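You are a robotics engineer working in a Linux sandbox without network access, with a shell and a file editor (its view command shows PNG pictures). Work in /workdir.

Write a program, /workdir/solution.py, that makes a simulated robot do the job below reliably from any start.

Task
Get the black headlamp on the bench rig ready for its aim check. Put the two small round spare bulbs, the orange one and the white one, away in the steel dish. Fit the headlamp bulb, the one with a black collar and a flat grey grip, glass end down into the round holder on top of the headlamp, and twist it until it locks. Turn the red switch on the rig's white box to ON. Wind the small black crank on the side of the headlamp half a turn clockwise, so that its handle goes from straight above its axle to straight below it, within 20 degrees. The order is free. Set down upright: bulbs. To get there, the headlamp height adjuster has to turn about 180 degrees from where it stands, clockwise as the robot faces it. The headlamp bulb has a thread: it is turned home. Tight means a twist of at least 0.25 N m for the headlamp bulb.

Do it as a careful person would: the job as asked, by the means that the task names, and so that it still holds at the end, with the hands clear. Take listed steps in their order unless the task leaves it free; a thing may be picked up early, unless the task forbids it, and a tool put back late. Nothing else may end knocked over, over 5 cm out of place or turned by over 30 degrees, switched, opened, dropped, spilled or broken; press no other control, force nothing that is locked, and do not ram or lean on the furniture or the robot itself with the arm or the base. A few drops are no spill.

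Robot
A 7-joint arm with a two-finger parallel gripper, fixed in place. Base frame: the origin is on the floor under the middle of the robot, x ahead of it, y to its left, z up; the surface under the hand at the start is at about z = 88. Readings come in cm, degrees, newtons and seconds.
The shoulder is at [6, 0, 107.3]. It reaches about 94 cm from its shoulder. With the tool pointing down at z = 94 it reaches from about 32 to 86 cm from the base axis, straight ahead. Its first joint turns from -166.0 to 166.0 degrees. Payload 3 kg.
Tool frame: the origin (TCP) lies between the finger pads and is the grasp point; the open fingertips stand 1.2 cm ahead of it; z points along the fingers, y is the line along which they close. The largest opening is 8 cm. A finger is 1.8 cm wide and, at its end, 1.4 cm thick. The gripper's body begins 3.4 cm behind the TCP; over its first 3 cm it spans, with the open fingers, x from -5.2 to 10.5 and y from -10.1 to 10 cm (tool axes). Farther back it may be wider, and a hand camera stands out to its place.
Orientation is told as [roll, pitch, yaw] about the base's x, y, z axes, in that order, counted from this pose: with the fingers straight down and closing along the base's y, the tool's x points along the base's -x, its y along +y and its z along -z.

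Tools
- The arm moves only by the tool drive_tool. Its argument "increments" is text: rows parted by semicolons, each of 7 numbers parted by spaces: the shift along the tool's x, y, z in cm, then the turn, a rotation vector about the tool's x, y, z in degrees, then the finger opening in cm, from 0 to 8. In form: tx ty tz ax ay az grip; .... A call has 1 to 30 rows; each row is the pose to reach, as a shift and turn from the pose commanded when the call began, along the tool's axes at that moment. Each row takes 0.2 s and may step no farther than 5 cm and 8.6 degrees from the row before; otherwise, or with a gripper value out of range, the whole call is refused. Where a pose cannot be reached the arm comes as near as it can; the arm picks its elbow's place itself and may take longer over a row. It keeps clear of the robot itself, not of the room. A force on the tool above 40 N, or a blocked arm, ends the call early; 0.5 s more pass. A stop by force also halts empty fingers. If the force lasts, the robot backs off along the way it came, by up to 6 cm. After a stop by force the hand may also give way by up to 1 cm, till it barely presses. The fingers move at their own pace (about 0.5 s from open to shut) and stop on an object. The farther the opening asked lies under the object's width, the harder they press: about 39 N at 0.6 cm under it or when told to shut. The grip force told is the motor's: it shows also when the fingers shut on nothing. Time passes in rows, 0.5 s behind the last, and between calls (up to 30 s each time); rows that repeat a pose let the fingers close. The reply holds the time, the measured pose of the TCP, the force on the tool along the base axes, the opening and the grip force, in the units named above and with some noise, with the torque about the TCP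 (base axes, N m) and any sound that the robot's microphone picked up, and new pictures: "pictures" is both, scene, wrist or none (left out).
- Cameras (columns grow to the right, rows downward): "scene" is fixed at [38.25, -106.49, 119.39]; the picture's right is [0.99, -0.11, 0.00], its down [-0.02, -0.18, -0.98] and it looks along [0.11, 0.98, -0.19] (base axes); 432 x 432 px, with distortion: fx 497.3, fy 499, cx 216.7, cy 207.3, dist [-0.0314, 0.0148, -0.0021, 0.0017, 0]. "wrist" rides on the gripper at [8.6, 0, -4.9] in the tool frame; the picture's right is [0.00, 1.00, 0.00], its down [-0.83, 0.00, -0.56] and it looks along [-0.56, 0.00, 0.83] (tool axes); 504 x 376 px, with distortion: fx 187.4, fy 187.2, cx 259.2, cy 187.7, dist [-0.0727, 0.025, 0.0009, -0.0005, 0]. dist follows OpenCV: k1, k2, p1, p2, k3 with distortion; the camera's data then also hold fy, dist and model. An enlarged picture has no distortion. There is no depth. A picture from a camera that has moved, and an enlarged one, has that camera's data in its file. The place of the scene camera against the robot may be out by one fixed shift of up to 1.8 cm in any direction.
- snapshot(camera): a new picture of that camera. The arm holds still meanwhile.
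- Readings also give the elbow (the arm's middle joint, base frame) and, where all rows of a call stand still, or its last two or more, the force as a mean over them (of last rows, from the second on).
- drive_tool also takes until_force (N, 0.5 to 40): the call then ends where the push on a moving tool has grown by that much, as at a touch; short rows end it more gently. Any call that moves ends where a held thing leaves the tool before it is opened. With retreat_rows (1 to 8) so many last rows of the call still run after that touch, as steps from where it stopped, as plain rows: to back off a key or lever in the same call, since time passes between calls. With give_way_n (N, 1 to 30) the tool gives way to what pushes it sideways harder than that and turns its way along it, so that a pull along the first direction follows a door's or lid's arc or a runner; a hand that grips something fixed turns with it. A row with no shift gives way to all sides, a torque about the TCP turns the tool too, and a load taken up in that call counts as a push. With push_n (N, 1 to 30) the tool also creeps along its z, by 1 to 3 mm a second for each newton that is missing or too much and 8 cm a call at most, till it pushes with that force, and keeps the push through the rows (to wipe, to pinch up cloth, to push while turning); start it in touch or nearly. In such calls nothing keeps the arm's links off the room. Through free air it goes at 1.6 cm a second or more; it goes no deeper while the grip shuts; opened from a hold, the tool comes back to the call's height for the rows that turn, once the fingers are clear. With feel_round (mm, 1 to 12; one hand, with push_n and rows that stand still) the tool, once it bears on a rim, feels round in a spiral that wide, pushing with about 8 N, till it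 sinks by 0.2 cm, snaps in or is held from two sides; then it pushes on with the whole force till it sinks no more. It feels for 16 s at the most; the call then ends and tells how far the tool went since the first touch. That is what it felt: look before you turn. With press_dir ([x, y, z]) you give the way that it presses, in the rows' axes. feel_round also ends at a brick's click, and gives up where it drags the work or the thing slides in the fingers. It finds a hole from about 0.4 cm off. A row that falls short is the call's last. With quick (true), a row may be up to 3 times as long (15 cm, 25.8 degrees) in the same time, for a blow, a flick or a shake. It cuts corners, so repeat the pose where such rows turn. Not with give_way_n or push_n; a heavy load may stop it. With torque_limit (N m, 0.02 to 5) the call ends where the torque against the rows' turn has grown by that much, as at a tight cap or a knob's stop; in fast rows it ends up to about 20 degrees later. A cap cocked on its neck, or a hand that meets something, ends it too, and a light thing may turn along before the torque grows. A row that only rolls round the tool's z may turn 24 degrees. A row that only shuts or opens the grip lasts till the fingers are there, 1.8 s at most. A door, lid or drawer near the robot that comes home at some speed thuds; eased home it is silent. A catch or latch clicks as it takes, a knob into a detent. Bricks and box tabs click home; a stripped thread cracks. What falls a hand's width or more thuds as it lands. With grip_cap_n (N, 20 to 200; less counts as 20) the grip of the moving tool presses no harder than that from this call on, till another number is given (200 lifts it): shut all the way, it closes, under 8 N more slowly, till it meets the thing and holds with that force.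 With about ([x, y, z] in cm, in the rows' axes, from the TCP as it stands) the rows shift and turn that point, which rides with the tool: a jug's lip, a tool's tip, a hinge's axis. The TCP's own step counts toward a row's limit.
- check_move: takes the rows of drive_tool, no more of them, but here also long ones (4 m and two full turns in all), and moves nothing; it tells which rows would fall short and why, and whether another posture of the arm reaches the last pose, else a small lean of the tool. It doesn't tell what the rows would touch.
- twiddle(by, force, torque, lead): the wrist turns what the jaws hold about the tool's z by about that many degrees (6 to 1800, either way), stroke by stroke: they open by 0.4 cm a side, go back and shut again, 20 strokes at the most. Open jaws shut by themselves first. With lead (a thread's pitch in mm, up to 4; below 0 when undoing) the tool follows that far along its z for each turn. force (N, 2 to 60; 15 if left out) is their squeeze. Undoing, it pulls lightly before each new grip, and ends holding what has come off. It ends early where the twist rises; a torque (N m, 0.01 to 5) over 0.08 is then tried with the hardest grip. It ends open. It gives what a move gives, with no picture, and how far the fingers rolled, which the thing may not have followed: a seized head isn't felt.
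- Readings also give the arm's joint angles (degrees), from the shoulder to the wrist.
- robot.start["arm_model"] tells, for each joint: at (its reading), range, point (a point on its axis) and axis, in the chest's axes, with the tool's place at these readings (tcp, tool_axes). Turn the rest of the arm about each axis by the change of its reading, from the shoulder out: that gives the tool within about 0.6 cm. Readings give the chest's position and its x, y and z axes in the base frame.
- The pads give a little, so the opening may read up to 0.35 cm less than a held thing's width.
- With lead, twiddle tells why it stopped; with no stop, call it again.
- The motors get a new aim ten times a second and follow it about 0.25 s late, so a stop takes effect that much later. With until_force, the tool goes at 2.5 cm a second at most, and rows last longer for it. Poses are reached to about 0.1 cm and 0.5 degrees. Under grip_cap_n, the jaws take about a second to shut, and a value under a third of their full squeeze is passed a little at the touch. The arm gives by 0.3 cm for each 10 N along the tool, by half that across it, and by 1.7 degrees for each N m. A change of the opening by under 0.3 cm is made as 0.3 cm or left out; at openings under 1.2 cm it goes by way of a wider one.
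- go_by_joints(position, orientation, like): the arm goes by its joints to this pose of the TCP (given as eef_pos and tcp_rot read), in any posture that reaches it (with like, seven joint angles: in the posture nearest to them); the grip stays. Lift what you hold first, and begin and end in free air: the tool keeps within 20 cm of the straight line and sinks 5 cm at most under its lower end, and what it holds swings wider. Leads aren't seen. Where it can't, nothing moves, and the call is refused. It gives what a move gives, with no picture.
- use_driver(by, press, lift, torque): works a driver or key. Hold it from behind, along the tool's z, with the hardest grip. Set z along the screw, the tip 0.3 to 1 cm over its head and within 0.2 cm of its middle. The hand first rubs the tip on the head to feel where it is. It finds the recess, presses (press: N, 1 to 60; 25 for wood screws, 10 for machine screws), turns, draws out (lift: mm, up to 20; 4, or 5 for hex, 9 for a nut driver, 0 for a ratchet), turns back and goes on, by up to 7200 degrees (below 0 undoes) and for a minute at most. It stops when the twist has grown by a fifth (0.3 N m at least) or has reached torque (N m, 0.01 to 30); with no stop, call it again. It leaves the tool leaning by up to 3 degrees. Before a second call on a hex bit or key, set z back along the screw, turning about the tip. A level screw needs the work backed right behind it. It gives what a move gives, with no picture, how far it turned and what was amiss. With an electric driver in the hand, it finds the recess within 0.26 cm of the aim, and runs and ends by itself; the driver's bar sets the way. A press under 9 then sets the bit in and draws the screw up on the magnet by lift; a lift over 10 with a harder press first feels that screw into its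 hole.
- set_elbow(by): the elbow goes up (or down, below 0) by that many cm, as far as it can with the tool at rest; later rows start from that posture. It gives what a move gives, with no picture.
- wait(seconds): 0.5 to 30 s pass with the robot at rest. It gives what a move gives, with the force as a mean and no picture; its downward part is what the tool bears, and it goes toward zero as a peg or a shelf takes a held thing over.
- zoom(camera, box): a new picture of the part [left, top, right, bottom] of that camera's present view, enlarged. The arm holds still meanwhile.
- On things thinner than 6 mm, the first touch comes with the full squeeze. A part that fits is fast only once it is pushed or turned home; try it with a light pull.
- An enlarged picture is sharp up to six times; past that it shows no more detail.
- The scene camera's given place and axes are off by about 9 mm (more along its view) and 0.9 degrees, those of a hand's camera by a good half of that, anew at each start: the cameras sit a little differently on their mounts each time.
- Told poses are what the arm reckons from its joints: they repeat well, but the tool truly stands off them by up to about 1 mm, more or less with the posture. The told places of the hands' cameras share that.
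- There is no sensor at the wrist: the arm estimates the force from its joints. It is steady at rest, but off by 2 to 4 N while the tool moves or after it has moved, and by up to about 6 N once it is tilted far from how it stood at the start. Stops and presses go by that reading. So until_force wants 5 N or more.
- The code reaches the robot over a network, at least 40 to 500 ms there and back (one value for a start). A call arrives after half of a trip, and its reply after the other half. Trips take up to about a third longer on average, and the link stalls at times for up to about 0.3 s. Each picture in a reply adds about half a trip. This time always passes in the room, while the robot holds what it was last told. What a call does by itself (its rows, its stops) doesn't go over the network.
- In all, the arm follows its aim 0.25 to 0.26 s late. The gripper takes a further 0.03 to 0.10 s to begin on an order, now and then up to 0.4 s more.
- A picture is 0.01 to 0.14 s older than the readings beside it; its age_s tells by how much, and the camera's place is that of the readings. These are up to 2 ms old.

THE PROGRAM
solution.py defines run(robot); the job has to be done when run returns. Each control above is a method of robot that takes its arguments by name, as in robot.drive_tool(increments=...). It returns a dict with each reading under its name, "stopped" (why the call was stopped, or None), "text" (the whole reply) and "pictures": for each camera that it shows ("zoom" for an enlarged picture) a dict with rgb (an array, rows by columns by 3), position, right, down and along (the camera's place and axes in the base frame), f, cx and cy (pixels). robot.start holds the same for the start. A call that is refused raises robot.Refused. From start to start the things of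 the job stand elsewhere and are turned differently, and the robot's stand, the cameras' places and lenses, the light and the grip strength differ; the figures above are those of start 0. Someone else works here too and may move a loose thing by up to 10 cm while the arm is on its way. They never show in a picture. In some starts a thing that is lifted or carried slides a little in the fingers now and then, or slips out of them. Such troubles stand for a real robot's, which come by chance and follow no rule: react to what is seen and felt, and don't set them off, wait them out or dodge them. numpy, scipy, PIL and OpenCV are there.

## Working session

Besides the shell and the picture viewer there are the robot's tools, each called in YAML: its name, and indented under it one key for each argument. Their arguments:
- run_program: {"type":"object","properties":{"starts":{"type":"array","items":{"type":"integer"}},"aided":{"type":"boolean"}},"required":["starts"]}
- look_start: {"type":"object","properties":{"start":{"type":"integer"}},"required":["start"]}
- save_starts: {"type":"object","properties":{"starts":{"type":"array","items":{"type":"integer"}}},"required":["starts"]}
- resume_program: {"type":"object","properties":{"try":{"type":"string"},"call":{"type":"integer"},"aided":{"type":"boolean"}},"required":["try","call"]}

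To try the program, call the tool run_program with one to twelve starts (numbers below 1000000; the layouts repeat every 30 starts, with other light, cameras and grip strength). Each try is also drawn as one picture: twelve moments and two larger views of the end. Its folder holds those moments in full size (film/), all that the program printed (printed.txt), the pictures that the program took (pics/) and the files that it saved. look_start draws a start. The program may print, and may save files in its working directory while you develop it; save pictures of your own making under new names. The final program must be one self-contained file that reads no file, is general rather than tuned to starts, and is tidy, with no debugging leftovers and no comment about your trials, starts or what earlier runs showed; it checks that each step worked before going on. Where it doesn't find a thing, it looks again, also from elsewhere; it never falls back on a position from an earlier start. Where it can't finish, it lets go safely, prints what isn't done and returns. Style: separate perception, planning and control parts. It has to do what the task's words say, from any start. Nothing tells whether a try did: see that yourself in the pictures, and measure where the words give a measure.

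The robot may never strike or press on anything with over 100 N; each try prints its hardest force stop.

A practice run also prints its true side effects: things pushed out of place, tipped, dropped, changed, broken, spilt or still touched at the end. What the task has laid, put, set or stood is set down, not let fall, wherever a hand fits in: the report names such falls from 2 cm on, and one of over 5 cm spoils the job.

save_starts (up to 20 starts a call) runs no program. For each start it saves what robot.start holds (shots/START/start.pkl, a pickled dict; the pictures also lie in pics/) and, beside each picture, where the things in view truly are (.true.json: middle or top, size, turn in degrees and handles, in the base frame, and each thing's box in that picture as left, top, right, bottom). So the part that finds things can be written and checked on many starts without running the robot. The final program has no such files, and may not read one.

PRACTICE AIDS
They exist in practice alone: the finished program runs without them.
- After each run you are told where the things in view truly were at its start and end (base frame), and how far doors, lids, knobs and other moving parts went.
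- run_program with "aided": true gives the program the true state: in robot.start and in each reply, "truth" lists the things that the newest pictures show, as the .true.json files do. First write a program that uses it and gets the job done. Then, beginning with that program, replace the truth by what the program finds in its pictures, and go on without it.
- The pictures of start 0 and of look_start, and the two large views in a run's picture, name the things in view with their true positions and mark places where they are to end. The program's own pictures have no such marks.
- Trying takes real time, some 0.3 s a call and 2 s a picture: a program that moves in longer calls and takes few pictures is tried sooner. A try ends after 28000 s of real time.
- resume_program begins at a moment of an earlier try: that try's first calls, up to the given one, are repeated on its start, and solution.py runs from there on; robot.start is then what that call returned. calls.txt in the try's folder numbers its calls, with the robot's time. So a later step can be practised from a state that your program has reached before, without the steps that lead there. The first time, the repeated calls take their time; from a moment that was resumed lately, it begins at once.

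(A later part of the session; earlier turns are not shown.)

```bash
cd /workdir && wc src/*.py && cat dev/mk.sh && cat src/42_plan.py
```

```text
  117   407  3456 src/00_head.py
  160   843  6587 src/10_model.py
  114   614  5337 src/20_view.py
   59   396  2994 src/22_calib.py
   75   416  3723 src/23_fit.py
   75   497  3961 src/24_rig.py
   89   502  4061 src/26_loose.py
  256  1379 11586 src/40_arm.py
  173   869  7991 src/42_plan.py
  267  2031 14591 src/44_moves.py
   91   403  4220 src/60_driver.py
   32   141  1390 src/62_pilot.py
  126   581  5659 src/64_scout.py
  131   580  6084 src/66_handler.py
  187   784  8291 src/70_job.py
 1952 10443 89931 total
#!/bin/bash
# build solution.py with the dev logger (+ extra files) and smoke-test it
cd /workdir; cat src/*.py dev/tools.py "$@" > solution.py
cd /tmp && python3 - <<'PY'
import pickle,runpy,ast,builtins
src=open('/workdir/solution.py').read(); g=runpy.run_path('/workdir/solution.py')
tree=ast.parse(src); known=set(g)|set(dir(builtins))
for n in ast.walk(tree):
    if isinstance(n,ast.Name) and isinstance(n.ctx,ast.Store): known.add(n.id)
    if isinstance(n,ast.arg): known.add(n.arg)
    if isinstance(n,(ast.FunctionDef,)): known.add(n.name)
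    if isinstance(n,ast.ExceptHandler): known.add(n.name)
print('unknown names:',{n.id for n in ast.walk(tree) if isinstance(n,ast.Name)}-known)
class R:
    Refused=KeyError; start=pickle.load(open('/workdir/shots/0/start.pkl','rb'))
    def __getattr__(s,n): raise KeyError('smoke')
g['run'](R())
PY


# ---- Choosing among manoeuvres, and the way to them ----------------------------------

@dataclass
class Leg:
    """Poses to go through: the opening, what fingers and load may touch, and what moves along."""
    poses: list
    opening: float
    touches: tuple = ()
    load: np.ndarray = field(default_factory=lambda: NO_LOAD)
    moves: tuple = ()


@dataclass
class Manoeuvre:
    """Legs that begin at a stage in free air."""
    stage: Pose
    legs: list
    cost: float = 0.0
    joints: np.ndarray = None
    clearance: float = 0.0

    def moved(self, in_room=Pose(), in_hand=Pose()):
        """The same manoeuvre after its object has moved in the room or in the hand."""
        legs = [replace(leg, poses=[in_room @ pose @ in_hand.inv() for pose in leg.poses]) for leg in self.legs]
        return replace(self, stage=in_room @ self.stage @ in_hand.inv(), legs=legs)


def joint_distance(a, b):
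    """Degrees between postures; the wrist's joints count less, as they move less."""
    return np.linalg.norm((a - b) * (1, 1, 0.8, 0.8, 0.5, 0.5, 0.35), axis=-1)


class Planner:
    """Tries motions on a model of the arm and the room; it shuns the stages in `snags`."""

    LEAST_CLEARANCE, GOOD_CLEARANCE, TRAVEL_CLEARANCE = 0.3, 1.5, 2.5
    LEAST_MARGIN, GOOD_MARGIN = 4.0, 18.0
    GOOD_AGILITY = 0.14

    def __init__(self, arm, room):
        self.arm, self.room = arm, room
        self.snags = []

    def hand_clearance(self, poses, opening, touches=(), load=NO_LOAD, moves=()):
        """The clearance of the hand and its load at each pose."""
        front = np.vstack([finger_spheres(opening), load])
        return np.minimum(self.room.clearance(placed(HAND, poses), moves),
                          self.room.clearance(placed(front, poses), touches + moves))

    def link_clearance(self, track):
        return self.room.clearance(np.array([self.arm.link_spheres(q) for q in track])).min()

    def strain(self, clearance, margin=np.inf, agility=np.inf):
        """The cost of coming near things, joint limits or singular postures."""
        if clearance < self.LEAST_CLEARANCE or margin < self.LEAST_MARGIN:
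            return np.inf
        return (4 * max(self.GOOD_CLEARANCE - clearance, 0) ** 2
                + (max(self.GOOD_MARGIN - margin, 0) / 8) ** 2
                + (max(self.GOOD_AGILITY - agility, 0) / 0.05) ** 2)

    def sweep(self, manoeuvre):
        """The poses along a manoeuvre, and the hand's least clearance there."""
        poses, clearance = [manoeuvre.stage], np.inf
        for leg in manoeuvre.legs:
            more = subdivide([poses[-1], *leg.poses], 1.5, 8.0)
            gaps = self.hand_clearance([poses[-1], *more], leg.opening, leg.touches, leg.load, leg.moves)
            poses, clearance = poses + more, min(clearance, gaps.min())
        return poses, clearance

    def arm_strain(self, joints, poses):
        track = self.arm.track(joints, [*poses[:-1:2], poses[-1]])
        if track is None:
            return np.inf
        return self.strain(self.link_clearance(track) - 0.3, min(map(self.arm.margin, track)),
                           min(map(self.arm.agility, track)))

    def posture(self, poses):
        """The best joints to begin these poses with, and their strain."""
        best, least = None, np.inf
        plain = self.arm.plain_posture(poses[0])
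        for rank, joints in enumerate([] if plain is None else self.arm.swivels(plain, poses[0])):
            if least <= 0.2 * rank:
                break
            strain = 0.2 * rank + self.arm_strain(joints, poses)
            if strain < least:
                best, least = joints, strain
        return best, least

    def choose(self, manoeuvres, patience=20):
        """The manoeuvre of least cost and strain; they have to come by rising cost."""
        best, least, rated = None, np.inf, []

        def settle(bound):
            nonlocal best, least, patience
            rated.sort(key=lambda entry: entry[0])
            while rated and rated[0][0] <= bound and rated[0][0] < least - 0.2 and patience > 0:
                cost, manoeuvre, poses = rated.pop(0)
                manoeuvre.joints, strain = self.posture(poses)
                patience -= 1 if best else 0.25
                if cost + strain < least:
                    best, least = manoeuvre, cost + strain

        for manoeuvre in manoeuvres:
            if manoeuvre.cost >= least - 0.2 or patience <= 0:
                break
            if any(manoeuvre.stage.is_near(stage, 0.5, 4) for stage in self.snags):
                continue
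            poses, manoeuvre.clearance = self.sweep(manoeuvre)
            rated.append((manoeuvre.cost + self.strain(manoeuvre.clearance), manoeuvre, poses))
            settle(manoeuvre.cost + 0.5)
        settle(1e3)
        return best and replace(best, cost=least)

    def detours(self, joints):
        """Postures near these joints: with the elbow swung, or the hand drawn back or raised."""
        pose, out = self.arm.chain(joints)[0], -self.room.rig.R[:, 0]
        yield from (other for other in self.arm.swivels(joints, pose, 7) if self.arm.margin(other) > 0)
        for way, length in itertools.product((-pose.R[:, 2], Z, out, unit(Z + out)), (6, 16)):
            track = self.arm.track(joints, subdivide([pose, pose.shifted(length * way)], 6, 10))
            if track:
                yield track[-1]

    def hubs(self):
        """Postures with the hand high over the bench."""
        for y, z, lean in itertools.product((-25, 0, 20), (112, 128), (0, 25)):
            joints = self.arm.plain_posture(self.room.rig @ tool_pose((-34, y, z), 0, lean))
            if joints is not None and self.arm.margin(joints) > self.LEAST_MARGIN:
                yield joints

    def swing_test(self, first, last, opening, load):
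        """A test of whether the joints can go straight from one posture to another.

        The arm has to keep well clear of things and above the loose ones, except that near
        the first and the last posture it needs little more room than it has there.
        """
        parts = np.vstack([HAND, finger_spheres(opening), load])

        def room_at(track):
            spheres = placed(parts, [self.arm.chain(joints)[0] for joints in track])
            links = np.array([self.arm.link_spheres(joints) for joints in track])
            return spheres, np.array([self.room.clearance(spheres) - self.TRAVEL_CLEARANCE,
                                      self.room.clearance(links) - self.TRAVEL_CLEARANCE,
                                      lowest(spheres) - self.room.floor()])

        ends, at_ends = room_at([first, last])

        def is_clear(a, b):
            spheres, spare = room_at(np.linspace(a, b, int(joint_distance(a, b) / 3) + 2))
            away = np.linalg.norm(spheres[:, None] - ends, axis=-1).max(-1)
            wanted = np.minimum(at_ends[:, None] - 0.3 + 0.05 * away, 0).min(-1)
            return bool(np.all(spare >= wanted))

        return is_clear

    def route(self, first, last, opening, load):
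        """Postures by which the joints can swing from the first to the last, or None."""
        is_clear = self.swing_test(first, last, opening, load)
        if is_clear(first, last):
            return [first, last]
        nodes = np.array([first, last, *self.detours(first), *self.detours(last), *self.hubs()])
        lengths = joint_distance(nodes, nodes[:, None]) + 15
        is_open = functools.cache(lambda i, j: is_clear(nodes[i], nodes[j]))
        while True:
            following = dijkstra(lengths, indices=1, return_predecessors=True)[1]
            path = [0]
            while following[path[-1]] >= 0:
                path.append(following[path[-1]])
            shut = next((link for link in itertools.pairwise(path) if not is_open(*sorted(link))), None)
            if shut is None:
                return list(nodes[path]) if len(path) > 1 else None
            lengths[shut] = lengths[shut[::-1]] = np.inf
```

```bash
cd /workdir && cat src/66_handler.py src/70_job.py
```

```text
class Handler:
    """Takes, carries and sets down loose things, and works levers."""

    def __init__(self, scout):
        self.scout, self.pilot, self.driver = scout, scout.pilot, scout.driver
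        self.planner, self.room = scout.pilot.planner, scout.room
        self.holding, self.held = None, None

    def close_in(self, name, manoeuvres, purpose):
        """Goes to the stage of a manoeuvre at a thing, and fits it to what is seen from there."""
        for _ in range(5):
            if self.scout.locate(name) != name:
                break
            believed = self.room.things[name]
            plan = self.pilot.begin(manoeuvres(believed), purpose)
            self.scout.glance(name)
            seen = self.room.things.get(name)
            if seen is not None and believed.is_near(seen, 0.7, 8):
                plan = plan.moved(in_room=seen @ believed.inv())
                if self.planner.sweep(plan)[1] > self.planner.LEAST_CLEARANCE - 0.1:
                    return plan
        raise Failed(f"the {name} is not where it seemed to be")

    def reach(self, plan):
        """Feels its way along a manoeuvre's first leg, with the fingers open."""
        leg = plan.legs[0]
        self.driver.set_fingers(leg.opening)
        if not self.driver.move(*leg.poses, step=0.5, until_force=8):
            self.planner.snags.append(plan.stage)
            self.back_out(plan)
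            raise Failed("the hand met something on its way in")

    def back_out(self, plan):
        """Goes back toward the stage, no higher than it has to with a load."""
        driver = self.driver
        way = subdivide([plan.stage, *plan.legs[0].poses], 0.5, 4.0)[::-1] + [plan.stage]
        way = way[np.argmin([driver.aim.gap_to(pose)[0] for pose in way]):]
        if self.holding:
            free = self.planner.hand_clearance(way, driver.gap, load=driver.load) > 1.5
            free &= lowest(placed(driver.load, way)) > self.room.floor()
            way = way[:np.append(free, True).argmax() + 1]
        driver.move(*way[2::2], way[-1], step=1.1)

    def take(self, name, plan, squeeze):
        driver = self.driver
        self.reach(plan)
        driver.set_fingers(0, grip_cap_n=squeeze)
        if abs(driver.gap - KINDS[name].grip_width) > 0.4:
            driver.set_fingers(plan.legs[0].opening)
            self.back_out(plan)
            raise Failed(f"the fingers missed the {name}")
        self.hold(name, driver.pose.inv() @ self.room.things[name])
        self.room.remove(name)
        self.back_out(plan)
        self.check_hold()

    def pick_up(self, name, grasps, squeeze):
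        """Takes a lying bulb, after drawing it out of its corner if the hand has no room there."""
        for _ in range(8):
            try:
                return self.take(name, self.close_in(name, grasps, f"take the {name}"), squeeze)
            except Cramped:
                strokes = functools.partial(rakes, self.planner, name)
                self.rake(name, self.close_in(name, strokes, f"draw the {name} out"))
                self.scout.search(name)
        raise Failed(f"the {name} stays in its corner")

    def rake(self, name, plan):
        """Sets a fingertip down on or behind a thing, and draws the thing along with it."""
        driver, (touch, *onward) = self.driver, plan.legs[1].poses
        self.reach(plan)
        driver.move(touch.shifted(-0.1 * Z), step=0.2, until_force=6)
        lift = (driver.pose.p[2] - 0.1 - touch.p[2]) * Z
        driver.move(*(pose.shifted(lift) for pose in onward), step=0.3, until_force=15)
        self.room.put(name, self.room.things[name].shifted((driver.pose.p - touch.p) * (X + Y)))
        driver.move(driver.aim.shifted(4 * Z), step=1.0)

    def hold(self, name, held):
        self.holding, self.held = name, held
        self.driver.load = carried(name, held) if name else NO_LOAD

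    def check_hold(self):
        """Fails if the fingers have lost what they held, and notes where that was."""
        name, driver = self.holding, self.driver
        if name and driver.stopped:
            driver.set_fingers(0)
        if name and driver.gap < 0.5:
            self.room.note_place(name, (driver.pose @ self.held).p)
            self.hold(None, None)
            raise Failed(f"the {name} slipped out of the fingers")

    def release(self, opening):
        self.check_hold()
        self.driver.set_fingers(opening)
        self.room.put(self.holding, self.driver.pose @ self.held)
        self.hold(None, None)

    def set_down(self, plan):
        """Presses what is held lightly onto its place, eases off, lets it go and rises."""
        driver, (down, up) = self.driver, plan.legs
        place = down.poses[-1]
        driver.move(place.shifted(-0.3 * Z), step=0.25, rest=1, until_force=11)
        if not driver.pose.is_near(place, 1.6, 10):
            self.planner.snags.append(plan.stage)
            driver.move(plan.stage, step=1.0)
            raise Failed(f"the {self.holding} did not come down on its place")
        driver.move(driver.pose.shifted(0.03 * Z), rest=1)
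        self.release(up.opening)
        driver.move(*up.poses, step=1.0)

    def lay_aside(self):
        """Sets what is held down on the bench; how it has come to rest is left to be seen."""
        name = self.holding
        self.set_down(self.pilot.begin(bench_rests(self.room, name, self.held), f"set the {name} down"))
        self.room.remove(name)

    def work(self, plan):
        """Takes a lever, follows its arc, lets it go and backs off; tells how far it turned."""
        driver, (approach, arc, _) = self.driver, plan.legs
        self.reach(plan)
        for squeeze in (GENTLE_GRIP, FULL_GRIP):
            driver.set_fingers(0, grip_cap_n=squeeze)
        start = driver.pose
        if abs(driver.gap - arc.opening) < 0.6:
            driver.move(*arc.poses, step=0.5, swing=5)
        turned = rotvec(driver.pose.R @ start.R.T) @ self.room.rig.R[:, 0]
        driver.set_fingers(approach.opening)
        driver.move(driver.aim @ Pose(-5.5 * Z), step=1.0)
        return turned


class Job:
    """The steps of the job. Each one checks its own work, and can be tried again."""

    ROUNDS, TRIES = 3, 3

    def __init__(self, scout):
        self.scout, self.handler, self.pilot = scout, Handler(scout), scout.pilot
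        self.driver, self.planner, self.room = scout.driver, scout.pilot.planner, scout.room
        self.steps = {
            "fit the headlamp bulb": self.fit_bulb,
            "put the orange bulb away": functools.partial(self.put_away, "orange bulb"),
            "put the white bulb away": functools.partial(self.put_away, "white bulb"),
            "turn the switch to ON": self.turn_switch,
            "wind the crank": self.wind_crank,
        }

    def carry_out(self):
        """Does the steps and comes back to those that fail; tells which are left undone."""
        undone = list(self.steps)
        for _ in range(self.ROUNDS):
            undone = [title for title in undone if not self.attempt(title)]
            if not undone:
                break
        undone += [f"put the {name} away" for name in SPARES
                   if f"put the {name} away" not in undone and not self.attempt(f"put the {name} away")]
        self.free_the_hand()
        with contextlib.suppress(Failed):
            self.scout.go(SURVEY[0])
        return undone

    def attempt(self, title):
        for _ in range(self.TRIES):
            try:
                self.steps[title]()
                return True
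            except Failed as trouble:
                print(f"Trying to {title}: {trouble}.")
                with contextlib.suppress(Failed):
                    self.handler.check_hold()
                if isinstance(trouble, Cramped):
                    self.free_the_hand()
        self.free_the_hand()
        return False

    def free_the_hand(self):
        for _ in range(self.TRIES):
            with contextlib.suppress(Failed):
                self.handler.check_hold()
                if self.handler.holding:
                    self.handler.lay_aside()

    # ---- The spare bulbs ----

    def put_away(self, name):
        handler, planner, room = self.handler, self.planner, self.room
        self.scout.locate("dish")
        if handler.holding != name:
            if self.lies_in_dish(name):
                return
            grasps = functools.partial(spare_grasps, planner, name, spare_flip_costs(planner, name))
            handler.pick_up(name, grasps, GENTLE_GRIP)
        handler.set_down(handler.close_in("dish", lambda dish: spare_releases(planner, name, handler.held, dish),
                                          f"lay the {name} in the dish"))
        if not self.lies_in_dish(name):
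            raise Failed(f"the {name} lies outside the dish")

    def lies_in_dish(self, name):
        """Looks the dish and the bulb up, unless the bulb is known to lie elsewhere."""
        if self.room.is_put_away(name):
            self.scout.search("dish")
            self.scout.glance(name)
        return self.room.is_put_away(self.scout.locate(name))

    # ---- The headlamp bulb ----

    def fit_bulb(self):
        name, handler = "headlamp bulb", self.handler
        if handler.holding != name:
            self.stand_bulb()
            lean_costs = bulb_lean_costs(self.planner)
            plan = handler.close_in(name, lambda bulb: bulb_grasps(lean_costs, bulb), f"take the {name}")
            handler.take(name, plan, FULL_GRIP)
            handler.hold(name, squared(handler.held))
        plan = self.line_up_bulb()
        self.seat_bulb(plan)
        seated = self.driver.aim
        if not self.twist_bulb(seated):
            self.draw_bulb(seated)
            raise Failed(f"the {name} did not lock")
        handler.release(plan.legs[-1].opening)
        self.driver.move(self.driver.aim.shifted(4 * Z), step=1.0)

    def stand_bulb(self):
        """Stands the headlamp bulb on the bench if it has fallen over."""
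        for _ in range(4):
            self.free_the_hand()
            if self.scout.locate("headlamp bulb") != "fallen bulb":
                return
            self.handler.pick_up("fallen bulb", functools.partial(collar_grasps, self.room.rig), FULL_GRIP)
        raise Failed("the headlamp bulb does not stay standing")

    def line_up_bulb(self):
        """Brings the bulb over the holder, going by how it is seen to sit in the fingers."""
        name, handler = "headlamp bulb", self.handler
        for _ in range(4):
            believed = handler.held
            plan = self.pilot.begin(bulb_fittings(self.room.rig, believed), f"fit the {name}")
            seen = self.scout.bulb_in_hand(believed)
            if seen is None:
                break
            handler.hold(name, squared(seen))
            if handler.held.is_near(believed, 0.25, 2):
                return plan.moved(in_hand=handler.held @ believed.inv())
        handler.check_hold()
        handler.lay_aside()
        raise Failed(f"the {name} does not sit well in the fingers")

    def seat_bulb(self, plan):
        """Lowers the bulb till its collar rests on the holder, and rocks it into the thread."""
        driver, seated = self.driver, plan.legs[0].poses[0]
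        driver.settle(seated.shifted((HOLDER_TOP + 0.4 - SEAT_Z) * Z))
        driver.move(driver.aim.shifted((SEAT_Z - HOLDER_TOP - 1.2) * Z), step=0.15, until_force=7)
        self.handler.check_hold()
        if driver.pose.p[2] > seated.p[2] + 0.5:
            driver.move(plan.stage, step=1.0)
            raise Failed("the headlamp bulb did not go into its holder")
        rest = seated.shifted((driver.pose.p[2] - seated.p[2]) * Z)
        circle = [rest.shifted(turn(Z, angle) @ (0.18 * X)) for angle in range(0, 361, 45)]
        driver.move(*circle, rest, step=0.1, until_force=15)

    def twist_bulb(self, seated):
        """Turns the bulb clockwise till it is so tight that it forces the jaws apart."""
        driver, snug = self.driver, self.driver.gap
        for angle in (*range(20, 81, 20), *np.arange(84, MOST_TWIST + 1, 2)):
            if not driver.move(seated.turned(Z, -angle, self.room.rig.p), swing=5, rest=1):
                break
            if driver.gap > snug + 0.08:
                return angle > 80
        return False

    def draw_bulb(self, seated):
        """Turns the bulb back under a light pull till it comes out of the holder."""
        driver, pulled = self.driver, seated.shifted(0.4 * Z)
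        for _ in range(4):
            driver.move(driver.aim.shifted((pulled.p[2] - driver.aim.p[2]) * Z), pulled,
                        step=0.3, swing=3, torque_limit=0.6)
            if driver.move(driver.aim.shifted(4 * Z), step=0.3, until_force=12):
                return
        self.handler.release(TAB_THICKNESS + 2.4)
        driver.move(driver.aim.shifted(4 * Z), step=1.0)

    # ---- The switch and the crank ----

    def turn_switch(self):
        angle = self.scout.switch_angle()
        if angle < SWITCH_ON - 12:
            self.handler.work(self.pilot.begin(switch_turns(self.room.rig, angle), "turn the switch"))
            if self.scout.switch_angle() < SWITCH_ON - 12:
                raise Failed("the switch does not point to ON")

    def wind_crank(self):
        room = self.room
        left = 180 - self.scout.crank_angle()
        strokes = int(np.ceil(abs(left) / 65)) if abs(left) > 8 else 0
        for _ in range(strokes):
            plan = self.pilot.begin(crank_strokes(room.rig, room.crank, left / strokes), "wind the crank")
            turned = self.handler.work(plan)
            room.set_crank(room.crank + turned)
            if abs(turned - left / strokes) > 8:
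                raise Failed("the crank did not follow the hand")
        if strokes and abs(180 - self.scout.crank_angle()) > 8:
            raise Failed("the crank's handle is not straight below its axle")


def run(robot):
    driver, arm = Driver(robot), Kinematics(robot.start)
    try:
        room = Room(find_bearings(driver), arm.shoulder)
        scout = Scout(Pilot(driver, Planner(arm, room)))
        scout.set_up()
    except Failed as trouble:
        print(f"Nothing is done: {trouble}.")
        return
    undone = Job(scout).carry_out()
    print("Not done: " + "; ".join(undone) + "." if undone else "The headlamp is ready for its aim check.")
```

```bash
cd /workdir && cat src/44_moves.py && cat dev/flank.py && ls /tmp/src_bak2
```

```text
# ---- The manoeuvres of the job -------------------------------------------------------

def by_cost(options, cost):
    return sorted(((cost(*option), *option) for option in itertools.product(*options)))


def ways_out(rig, pose, rise):
    """Costs and pairs of poses, the nearer first, by which to leave a place low on the bench."""
    back, out = -pose.R[:, 2], -rig.R[:, 0]
    yield 0.0, pose.shifted(3 * back), pose.shifted(rise * back / back[2])
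    yield 0.2, pose.shifted(3 * Z), pose.shifted(rise * Z)
    yield 0.4, pose.shifted(2.7 * Z), pose.shifted(rise * Z + 7 * out)


def spare_flip_costs(planner, name):
    """What it costs to lay a spare bulb in the dish, when it is taken from one end or the other."""
    releases = {flip: planner.choose(spare_releases(planner, name, tool_pose(0.3 * Z, flip).inv(),
                                                    planner.room.things["dish"])) for flip in (0, 180)}
    return {flip: release.cost / 2 if release else 10.0 for flip, release in releases.items()}


def spare_grasps(planner, name, flip_costs, bulb):
    """Ways to take a spare bulb across its globe."""
    opening, touches = 2 * GLOBE_RADIUS + 1.5, ("bench", name)
    options = by_cost(
        [flip_costs, range(-36, 37, 9), range(-36, 37, 9), range(-12, 13, 4)],
        lambda flip, skew, lean, side: flip_costs[flip] + (skew / 14) ** 2 + (lean / 18) ** 2 + (side / 9) ** 2)
    grasps = []
    for _, flip, skew, lean, side in options:
        pose = tool_pose(bulb.p, heading(bulb.R[:, 0]) + skew + flip, lean)
        pose = pose.turned(pose.R[:, 0], side)
        rise = bulb.p[2] - GLOBE_RADIUS + 0.3 - lowest(placed(finger_spheres(opening), [pose]))[0]
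        grasps.append(pose.shifted(rise * pose.R[:, 2] / pose.R[2, 2]))
    roomy = planner.hand_clearance(grasps, opening, touches) > planner.LEAST_CLEARANCE + 0.1
    deep = np.array([grasp.inv()(bulb.p)[2] < 0.95 for grasp in grasps])
    for (cost, *_), grasp in itertools.compress(zip(options, grasps), roomy & deep):
        for extra, near, stage in ways_out(planner.room.rig, grasp, 8.0):
            yield Manoeuvre(stage, [Leg([near, grasp], opening, touches)], cost + extra)


def rise_over(spheres, others):
    """How far each set of spheres has to rise to rest on the others."""
    apart = spheres[..., None, :] - others
    reach = (spheres[..., None, 3] + others[:, 3]) ** 2 - apart[..., 0] ** 2 - apart[..., 1] ** 2
    return np.where(reach > 0, np.sqrt(np.abs(reach)) - apart[..., 2], -5.0).max((-1, -2))


def best_touch(planner, name, bulb, worth):
    """The pose of the open hand that is worth most, of those where a fingertip rests on or by a bulb."""
    rig, body, ground = planner.room.rig, carried(name, bulb), bulb.p[2] - KINDS[name].rest_height

    def rested(tries):
        poses = [rig @ tool_pose(rig.inv()(bulb.p) + (x, y, 0), azimuth, lean) @ Pose(R=turn(X, side))
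                 for x, y, azimuth, lean, side in tries]
        fingers = placed(finger_spheres(8), poses)
        rises = np.maximum(rise_over(fingers, body), ground + 0.3 - lowest(fingers))
        return [pose.shifted(rise * Z) for pose, rise in zip(poses, rises)]

    def merit(tries):
        poses = rested(tries)
        spare = planner.hand_clearance(poses, 8, ("bench", name)) - planner.LEAST_CLEARANCE - 0.1
        return worth(poses) + np.minimum(10 * spare, 0.4 * np.minimum(spare, 0.8))

    guesses = list(itertools.product((-5, -4, -3), (-1.5, 0, 1.5), range(-90, 121, 15), (0, 12, 24), (-8, 0, 8)))
    return rested([climb(merit, guesses, (0.8, 0.8, 10, 6, 5), 14, 240, 0.8)[0]])[0]


def stroke(rig, name, bulb, poses, cost):
    """A stroke of a fingertip through some poses at a lying bulb."""
    out, touches = -rig.R[:, 0], ("bench", name)
    above = poses[0].shifted((bulb.p[2] + KINDS[name].rest_height + 1.8 - poses[0].p[2]) * Z)
    return Manoeuvre(above.shifted(7 * out + 5 * Z), [Leg([above.shifted(4 * out), above], 8, touches),
                     Leg(poses, 8, touches), Leg([poses[-1].shifted(4 * Z)], 8, touches)], cost)


def hook_strokes(planner, name, bulb):
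    """Ways to draw a lying bulb out of a corner, with a fingertip hooked behind it."""
    rig, body = planner.room.rig, carried(name, bulb)
    out, across = -rig.R[:, 0], rig.R[:, 1]

    def bites(poses):
        """How deep the fingertip's way cuts into the bulb; with too little, the bulb turns over."""
        drawn = placed(body, [Pose(-pull * out) for pull in np.linspace(0.4, 2.4, 6)]).reshape(-1, 4)
        fingers = placed(finger_spheres(8), poses)[:, :, None]
        apart = np.linalg.norm(fingers[..., :3] - drawn[:, :3], axis=-1)
        return (fingers[..., 3] + drawn[:, 3] - apart).max((1, 2))

    def worth(poses):
        tips = np.array([pose(Z - 4 * np.sign(pose.R[:, 1] @ out) * Y) for pose in poses])
        off_middle = np.abs((tips - body[:, :3].mean(0)) @ across)
        askew = np.array([pose.R[:, 1] @ across for pose in poses]) ** 2
        return np.interp(bites(poses), (-5, 0.32, 0.8), (-25, 0.6, 0.9)) - 0.25 * off_middle - 0.5 * askew

    hook = best_touch(planner, name, bulb, worth)
    if bites([hook])[0] > 0.25:
        for cost, pull in enumerate((12, 8, 5, 3)):
            yield stroke(rig, name, bulb, [hook, hook.shifted(pull * out)], cost)


def rolling_strokes(planner, name, bulb):
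    """Ways to roll a spare bulb a little way out, globe first, under a fingertip."""
    rig, ahead = planner.room.rig, bulb.R[:, 0]

    def worth(poses):
        from_globe = placed(finger_spheres(8), poses)[..., :3] - bulb.p
        return -np.linalg.norm(from_globe - (GLOBE_RADIUS + 0.5) * unit(Z - 0.3 * ahead), axis=-1).min(-1)

    if name in SPARES and ahead @ rig.R[:, 0] < -0.7:
        top = best_touch(planner, name, bulb, worth).shifted(-0.2 * Z)
        if worth([top])[0] > -1.5:
            yield stroke(rig, name, bulb, [top, top.shifted(-0.1 * Z), top.shifted(1.4 * ahead - 0.25 * Z)], 10)


def rakes(planner, name, bulb):
    yield from hook_strokes(planner, name, bulb)
    yield from rolling_strokes(planner, name, bulb)


def spare_releases(planner, name, held, dish):
    """Ways to lay a spare bulb's globe on the dish's floor, with room left for the other bulb."""
    room, load, width = planner.room, carried(name, held), 2 * GLOBE_RADIUS
    first = not any(map(room.is_put_away, SPARES))
    options = by_cost([(2.9, 2.4, 1.7), range(0, 360, 30), range(0, 360, 45), (0, 0.5, 1)],
                      lambda out, bearing, skew, righted: first * (5 * (2.9 - out) + 2 * (skew != 180)) + 2 * righted)
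    front, tools = np.vstack([finger_spheres(width + 1), load[:1]]), []
    for _, out, bearing, skew, righted in options:
        tool = dish @ upright(turn(Z, bearing) @ (out, 0, 0), bearing + skew) @ Pose(1.1 * X) @ held.inv()
        tool = tool.toward(tool_pose(tool.p, heading(tool.R[:, 1]) - 90), righted) if righted else tool
        tools.append(tool.shifted((BENCH_Z + DISH_FLOOR + 0.1 - lowest(placed(front, [tool]))[0]) * Z))
    gaps = planner.hand_clearance(tools, width + 1, ("bench",), load)
    for k in np.argsort([option[0] + planner.strain(gap) for option, gap in zip(options, gaps)])[:100]:
        stage = tools[k].shifted((room.floor() + 0.3 - BENCH_Z - DISH_FLOOR) * Z)
        yield Manoeuvre(stage, [Leg([tools[k]], width, ("bench",), load), Leg([stage], width + 1, ("bench",))],
                        options[k][0] + planner.strain(gaps[k]))


def rest_poses(name):
    """Costs and poses in which to leave a thing; the fallen bulb is stood up, else laid handy for that."""
    lying = [(0, upright(KINDS[name].rest_height * Z, yaw)) for yaw in range(0, 360, 45)]
    if name != "fallen bulb":
        return lying
    return ([(0, upright(np.zeros(3), yaw) @ LAID.inv()) for yaw in range(0, 360, 45)]
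            + [(10, pose) for _, pose in lying[2::4]])


def bench_rests(room, name, held):
    """Ways to set a held thing down on a free part of the bench."""
    width, load, rests = KINDS[name].grip_width, carried(name, held), rest_poses(name)
    options = by_cost([(-28, -33, -38), range(-20, 31, 5), range(len(rests))],
                      lambda x, y, k: ((x + 33) / 8) ** 2 + ((y - 5) / 15) ** 2 + rests[k][0])
    for cost, x, y, k in options:
        place = room.rig @ Pose((x, y, BENCH_Z)) @ rests[k][1]
        if room.clearance(np.array([[*place.p, 4.0]]), ("bench",)) > 0 and not room.in_dish(place.p):
            tool = place @ held.inv()
            stage = tool.shifted((room.floor() + 0.3 - BENCH_Z) * Z)
            yield Manoeuvre(stage, [Leg([tool], width, ("bench",), load), Leg([stage], width + 2, ("bench",))], cost)


def collar_grasps(rig, bulb):
    """Ways to take the fallen bulb by its collar; best from the end with the grip, to stand it up."""
    def cost(slant, flip, side):
        handy = slant < 45 and not flip
        return (((slant - 39) / 8) ** 2 if handy else 12 + ((slant - 90) / 30) ** 2) + (side / 12) ** 2

    for base, slant, flip, side in by_cost([(35, 39, 42, 50, 60, 75, 90, 105, 120), (0, 180), range(-20, 21, 10)], cost):
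        grasp = bulb @ tool_pose(np.zeros(3), 180, 90 - slant, 180 + flip).turned(X, side) @ Pose(-0.7 * Z)
        for extra, near, stage in ways_out(rig, grasp, 8.0):
            yield Manoeuvre(stage, [Leg([near, grasp], 2 * COLLAR_RADIUS + 1.6, moves=("fallen bulb",))], base + extra)


def bulb_grip(lean):
    """The tool's pose on the headlamp bulb's flat grip, in that bulb's frame."""
    tip = 1.2 * np.cos(np.radians(lean)) + 0.9 * np.sin(np.radians(lean))
    return tool_pose((COLLAR_Z[1] + 0.3 + tip) * Z, 0, lean)


def squared(held):
    """The headlamp bulb's pose in the tool frame once the jaws have set its grip between them."""
    pose = held.turned(held.R[:, 2], wrap(heading(held.R[1]) - 90, 180))
    return Pose(pose.p * (X + Z), pose.R)


def bulb_fittings(rig, held):
    """Ways to lower the headlamp bulb into its holder, to twist it and to let it go."""
    load, touches = carried("headlamp bulb", held), ("holder", "headlamp", "headlamp bulb")
    for cost, azimuth in by_cost([range(26, 75, 3)], lambda azimuth: ((azimuth - 50) / 40) ** 2):
        seated = rig @ upright(SEAT_Z * Z, azimuth + 90 - heading(held.R[1])) @ held.inv()
        twist = [seated.turned(Z, -angle, rig.p) for angle in np.linspace(0, MOST_TWIST, 9)]
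        yield Manoeuvre(seated.shifted((HOLDER_TOP + 2 - SEAT_Z) * Z),
                        [Leg(twist, TAB_THICKNESS, touches, load),
                         Leg([twist[-1].shifted(4 * Z)], TAB_THICKNESS + 2.4, touches)], cost)


def bulb_lean_costs(planner):
    """The leans of the hand at which the headlamp bulb can be fitted, and what each costs."""
    fittings = {lean: planner.choose(bulb_fittings(planner.room.rig, bulb_grip(lean).inv()))
                for lean in (20, 28, 35, 42, 48)}
    return {lean: fitting.cost + (lean / 25) ** 2 for lean, fitting in fittings.items() if fitting}


def bulb_grasps(lean_costs, bulb):
    """Ways to take the standing headlamp bulb at one of the leans; the jaws turn it square."""
    options = by_cost([lean_costs, (0, 180), (0, -8, 8, -16, 16)],
                      lambda lean, flip, skew: lean_costs[lean] + (skew / 8) ** 2)
    for cost, lean, flip, skew in options:
        grasp = bulb @ upright(np.zeros(3), flip + skew) @ bulb_grip(lean)
        yield Manoeuvre(grasp.shifted(7 * Z), [Leg([grasp], TAB_THICKNESS + 2.8, ("headlamp bulb",))], cost)


def switch_turns(rig, angle):
    """Ways to take the switch's bar and turn it to ON; the jaws may begin to turn it as they shut."""
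    options = by_cost([range(5, 66, 10), (0.7, 1.1, 0.3), (-16.5, -16.9), (0, 10)],
                      lambda lean, up, x, lead: ((lean - 35) / 15) ** 2 + (up - 0.7) ** 2 - 2 * (x + 16.5) + lead / 10)
    for cost, lean, up, x, lead in options:
        square = tool_pose(x * X + SWITCH_AXLE * (Y + Z) + up * Z, 0, lean)
        arc = [rig @ square.turned(X, roll, SWITCH_AXLE)
               for roll in np.linspace(angle + lead, SWITCH_ON + 3, 10)]
        stage, away = (pose @ Pose(-5 * Z) for pose in (arc[0], arc[-1]))
        yield Manoeuvre(stage, [Leg(arc[:1], 4.0, ("switch",)), Leg(arc, SWITCH_THICKNESS, ("switch",)),
                                Leg([away], 4.0, ("switch",))], cost)


def crank_strokes(rig, angle, swing):
    """Ways to take the crank's handle and wind it on by a swing, rolling with it."""
    options = by_cost([range(15, 76, 10), range(-30, 31, 10)],
                      lambda lean, offset: ((lean - 45) / 20) ** 2 + (offset / 15) ** 2)
    opening = 2 * HANDLE_RADIUS + 2.4
    for cost, lean, offset in options:
        grip = tool_pose(crank_handle(angle, -20.0), 0, lean).turned(X, offset - swing / 2)
        arc = [rig @ grip.turned(X, part, CRANK_AXLE) for part in np.linspace(0, swing, 13)]
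        stage, away = (pose @ Pose(-5.5 * Z) for pose in (arc[0], arc[-1]))
        yield Manoeuvre(stage, [Leg(arc[:1], opening, ("handle",)), Leg(arc, 2 * HANDLE_RADIUS, moves=("handle",)),
                                Leg([away], opening, moves=("handle",))], cost)


# Places (rig frame), azimuths and leans from which the hand camera looks.
SURVEY = (((-38, -8, 124), 0, 10), ((-38, -28, 112), 55, 0), ((-36, -14, 106), 85, 15),
          ((-36, -8, 112), 0, -22), ((-36, 2, 108), 0, 22), ((-38, 22, 112), -60, 0),
          ((-38, 8, 106), -95, 15), ((-34, 16, 122), 0, -5))
OUTSKIRTS = (((-38, 38, 116), 0, 0), ((-38, 56, 118), 30, 0), ((-24, 12, 112), 0, 10),
             ((-24, -18, 112), 0, 10), ((-36, -38, 112), 0, 0), ((-36, -56, 114), -30, 0))
OVER_CRANK = ((-16, 0, 120), 0, 15)
OVER_HOLDER = ((-8, -10, 118), 45, 20)
BEFORE_SWITCH = ((-24, -34, 104), 0, 35)


def lookouts(start):
    """High poses to look out from, ever farther to both sides of where the hand began."""
    for aside in (0, -40, 0, 40, 80, 40, 0, -40, -80):
        bearing = np.clip(heading(start.p) + aside, -100, 90)
        yield tool_pose(turn(Z, bearing) @ (48, 0, 131), bearing, 28)


def station_over(rig, point):
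    """A station from which the hand camera looks down on a point."""
    x, y, _ = rig.inv()(point)
    return (min(x, -29) + 1, y, 104), 0, 0


def stations(rig, station, opening):
    """A pose to look from, and stand-ins for it near by."""
    pose = rig @ tool_pose(*station)
    options = [(0, 4, -4, 8, -8), (0, 4, 9), (0, -25, 25, -50, 50)]
    for cost, x, z, yaw in by_cost(options, lambda x, z, yaw: (x * x + z * z) / 30 + (yaw / 25) ** 2):
        yield Manoeuvre(pose.turned(Z, yaw).shifted(rig.R @ (x, 0, z)), [Leg([], opening)], cost)

def fast_spheres(tr,tip,rig):
    R=Rotation.from_euler('ZY',np.column_stack([tr[:,0],-tr[:,1]]),degrees=True).as_matrix()@FINGERS_DOWN@Rotation.from_euler('x',tr[:,2:3],degrees=True).as_matrix()
    S=np.vstack([HAND,finger_spheres(8)]); C=np.einsum('nij,kj->nki',R,S[:,:3])
    p=np.asarray(tip)-R@np.array([-0.9,-5.4,1.0])
    return np.dstack([rig(C+p[:,None]),np.broadcast_to(S[:,3],C.shape[:2])]),p,R
def edge_pose(room,tip,lift=0.3):
    def merit(tr):
        S=fast_spheres(tr,tip,room.rig)[0]
        return np.minimum(room.clearance(S,('bench',)),lowest(S)-88-lift)
    b,m=climb(merit,list(itertools.product(range(80,121,5),range(5,40,5),(-5,0,5,10))),(3,3,3),12,200,0.7)
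    S,p,R=fast_spheres(b[None],tip,room.rig); return room.rig@Pose(p[0],R[0]),m,b
def go_(robot):
    robot.start=dict(robot.start,pictures=robot.snapshot(camera='wrist')['pictures']); driver=Driver(robot)
    rig=Pose((68.59,54.45,0),turn(Z,45)); room=Room(rig,np.array([6,0,107.3]))
    def state(tag):
        F=np.array(robot.last['ft_force'])@rig.R; T=np.array(robot.last['ft_torque'])@rig.R
        robot.snapshot(camera='wrist'); t=TRUTH['brake light bulb']; B=rig.inv()@true_pose('white bulb')
        say('BULB',tag,'edge',rig.inv()(driver.pose((-0.9,-5.4,1.0))),'F',F.round(0),T.round(1),'|',B.p[:2],'h%.0f'%heading(B.R[:,0]),'tilt',t['tilt'],t['foot_top_z']); return B
    B=state('start')
    if MODE=='top':
        for k in range(2):
            P,m,b=edge_pose(room,(B.p[0]+0.0,B.p[1]-0.1,90.6),0.9); say('BULB plan',m,b)
            driver.move(P.shifted(rig.R@(-4,0,1.5)),P.shifted(1.2*Z),step=0.5,until_force=8)
            driver.move(P.shifted(-0.6*Z),step=0.15,until_force=6); state('touch'); Q=driver.pose
            for d in (0.4,0.8,1.2,1.6,2.0):
                driver.move(Q.shifted(rig.R@(-d,0,-0.15-0.12*d*d)),step=0.2,until_force=15); state('d%.1f'%d)
            driver.move(driver.pose.shifted(2*Z),step=0.5); B=state('up')
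    else:
        for k in range(3):
            r=1.22; c=np.array([B.p[0],19-r,89.1]); th0=np.radians(12)
            def at(phi,press): return c+(-r*phi-(r-press)*np.sin(th0+phi),-(r-press)*np.cos(th0+phi),0)
            P,m,b=edge_pose(room,at(0,0)); say('BULB plan',m,b)
            driver.move(P.shifted(rig.R@(-3,-0.9,2.5)),P.shifted(rig.R@(-2.5,-0.9,0)),P.shifted(rig.R@(-1.5,-0.7,0)),step=0.5,until_force=8)
            driver.move(P.shifted(rig.R@(-0.5,-0.5,0)),P.shifted(rig.R@(0,0.15,0)),step=0.1,until_force=6); state('touch'); off=driver.pose.p-P.p
            for phi in (0,15,30,45,60):
                Q,m,b=edge_pose(room,at(np.radians(phi),0.13))
                driver.move(Q.shifted(off),step=0.15,swing=1.5,until_force=15); state('phi%d m%.2f'%(phi,m))
            driver.move(driver.pose.shifted(rig.R@(-1.0,-0.5,0)),step=0.5); B=state('off')
00_head.py
10_model.py
20_view.py
22_calib.py
23_fit.py
24_rig.py
26_loose.py
40_arm.py
42_plan.py
44_moves.py
60_driver.py
62_pilot.py
64_scout.py
66_handler.py
70_job.py
```

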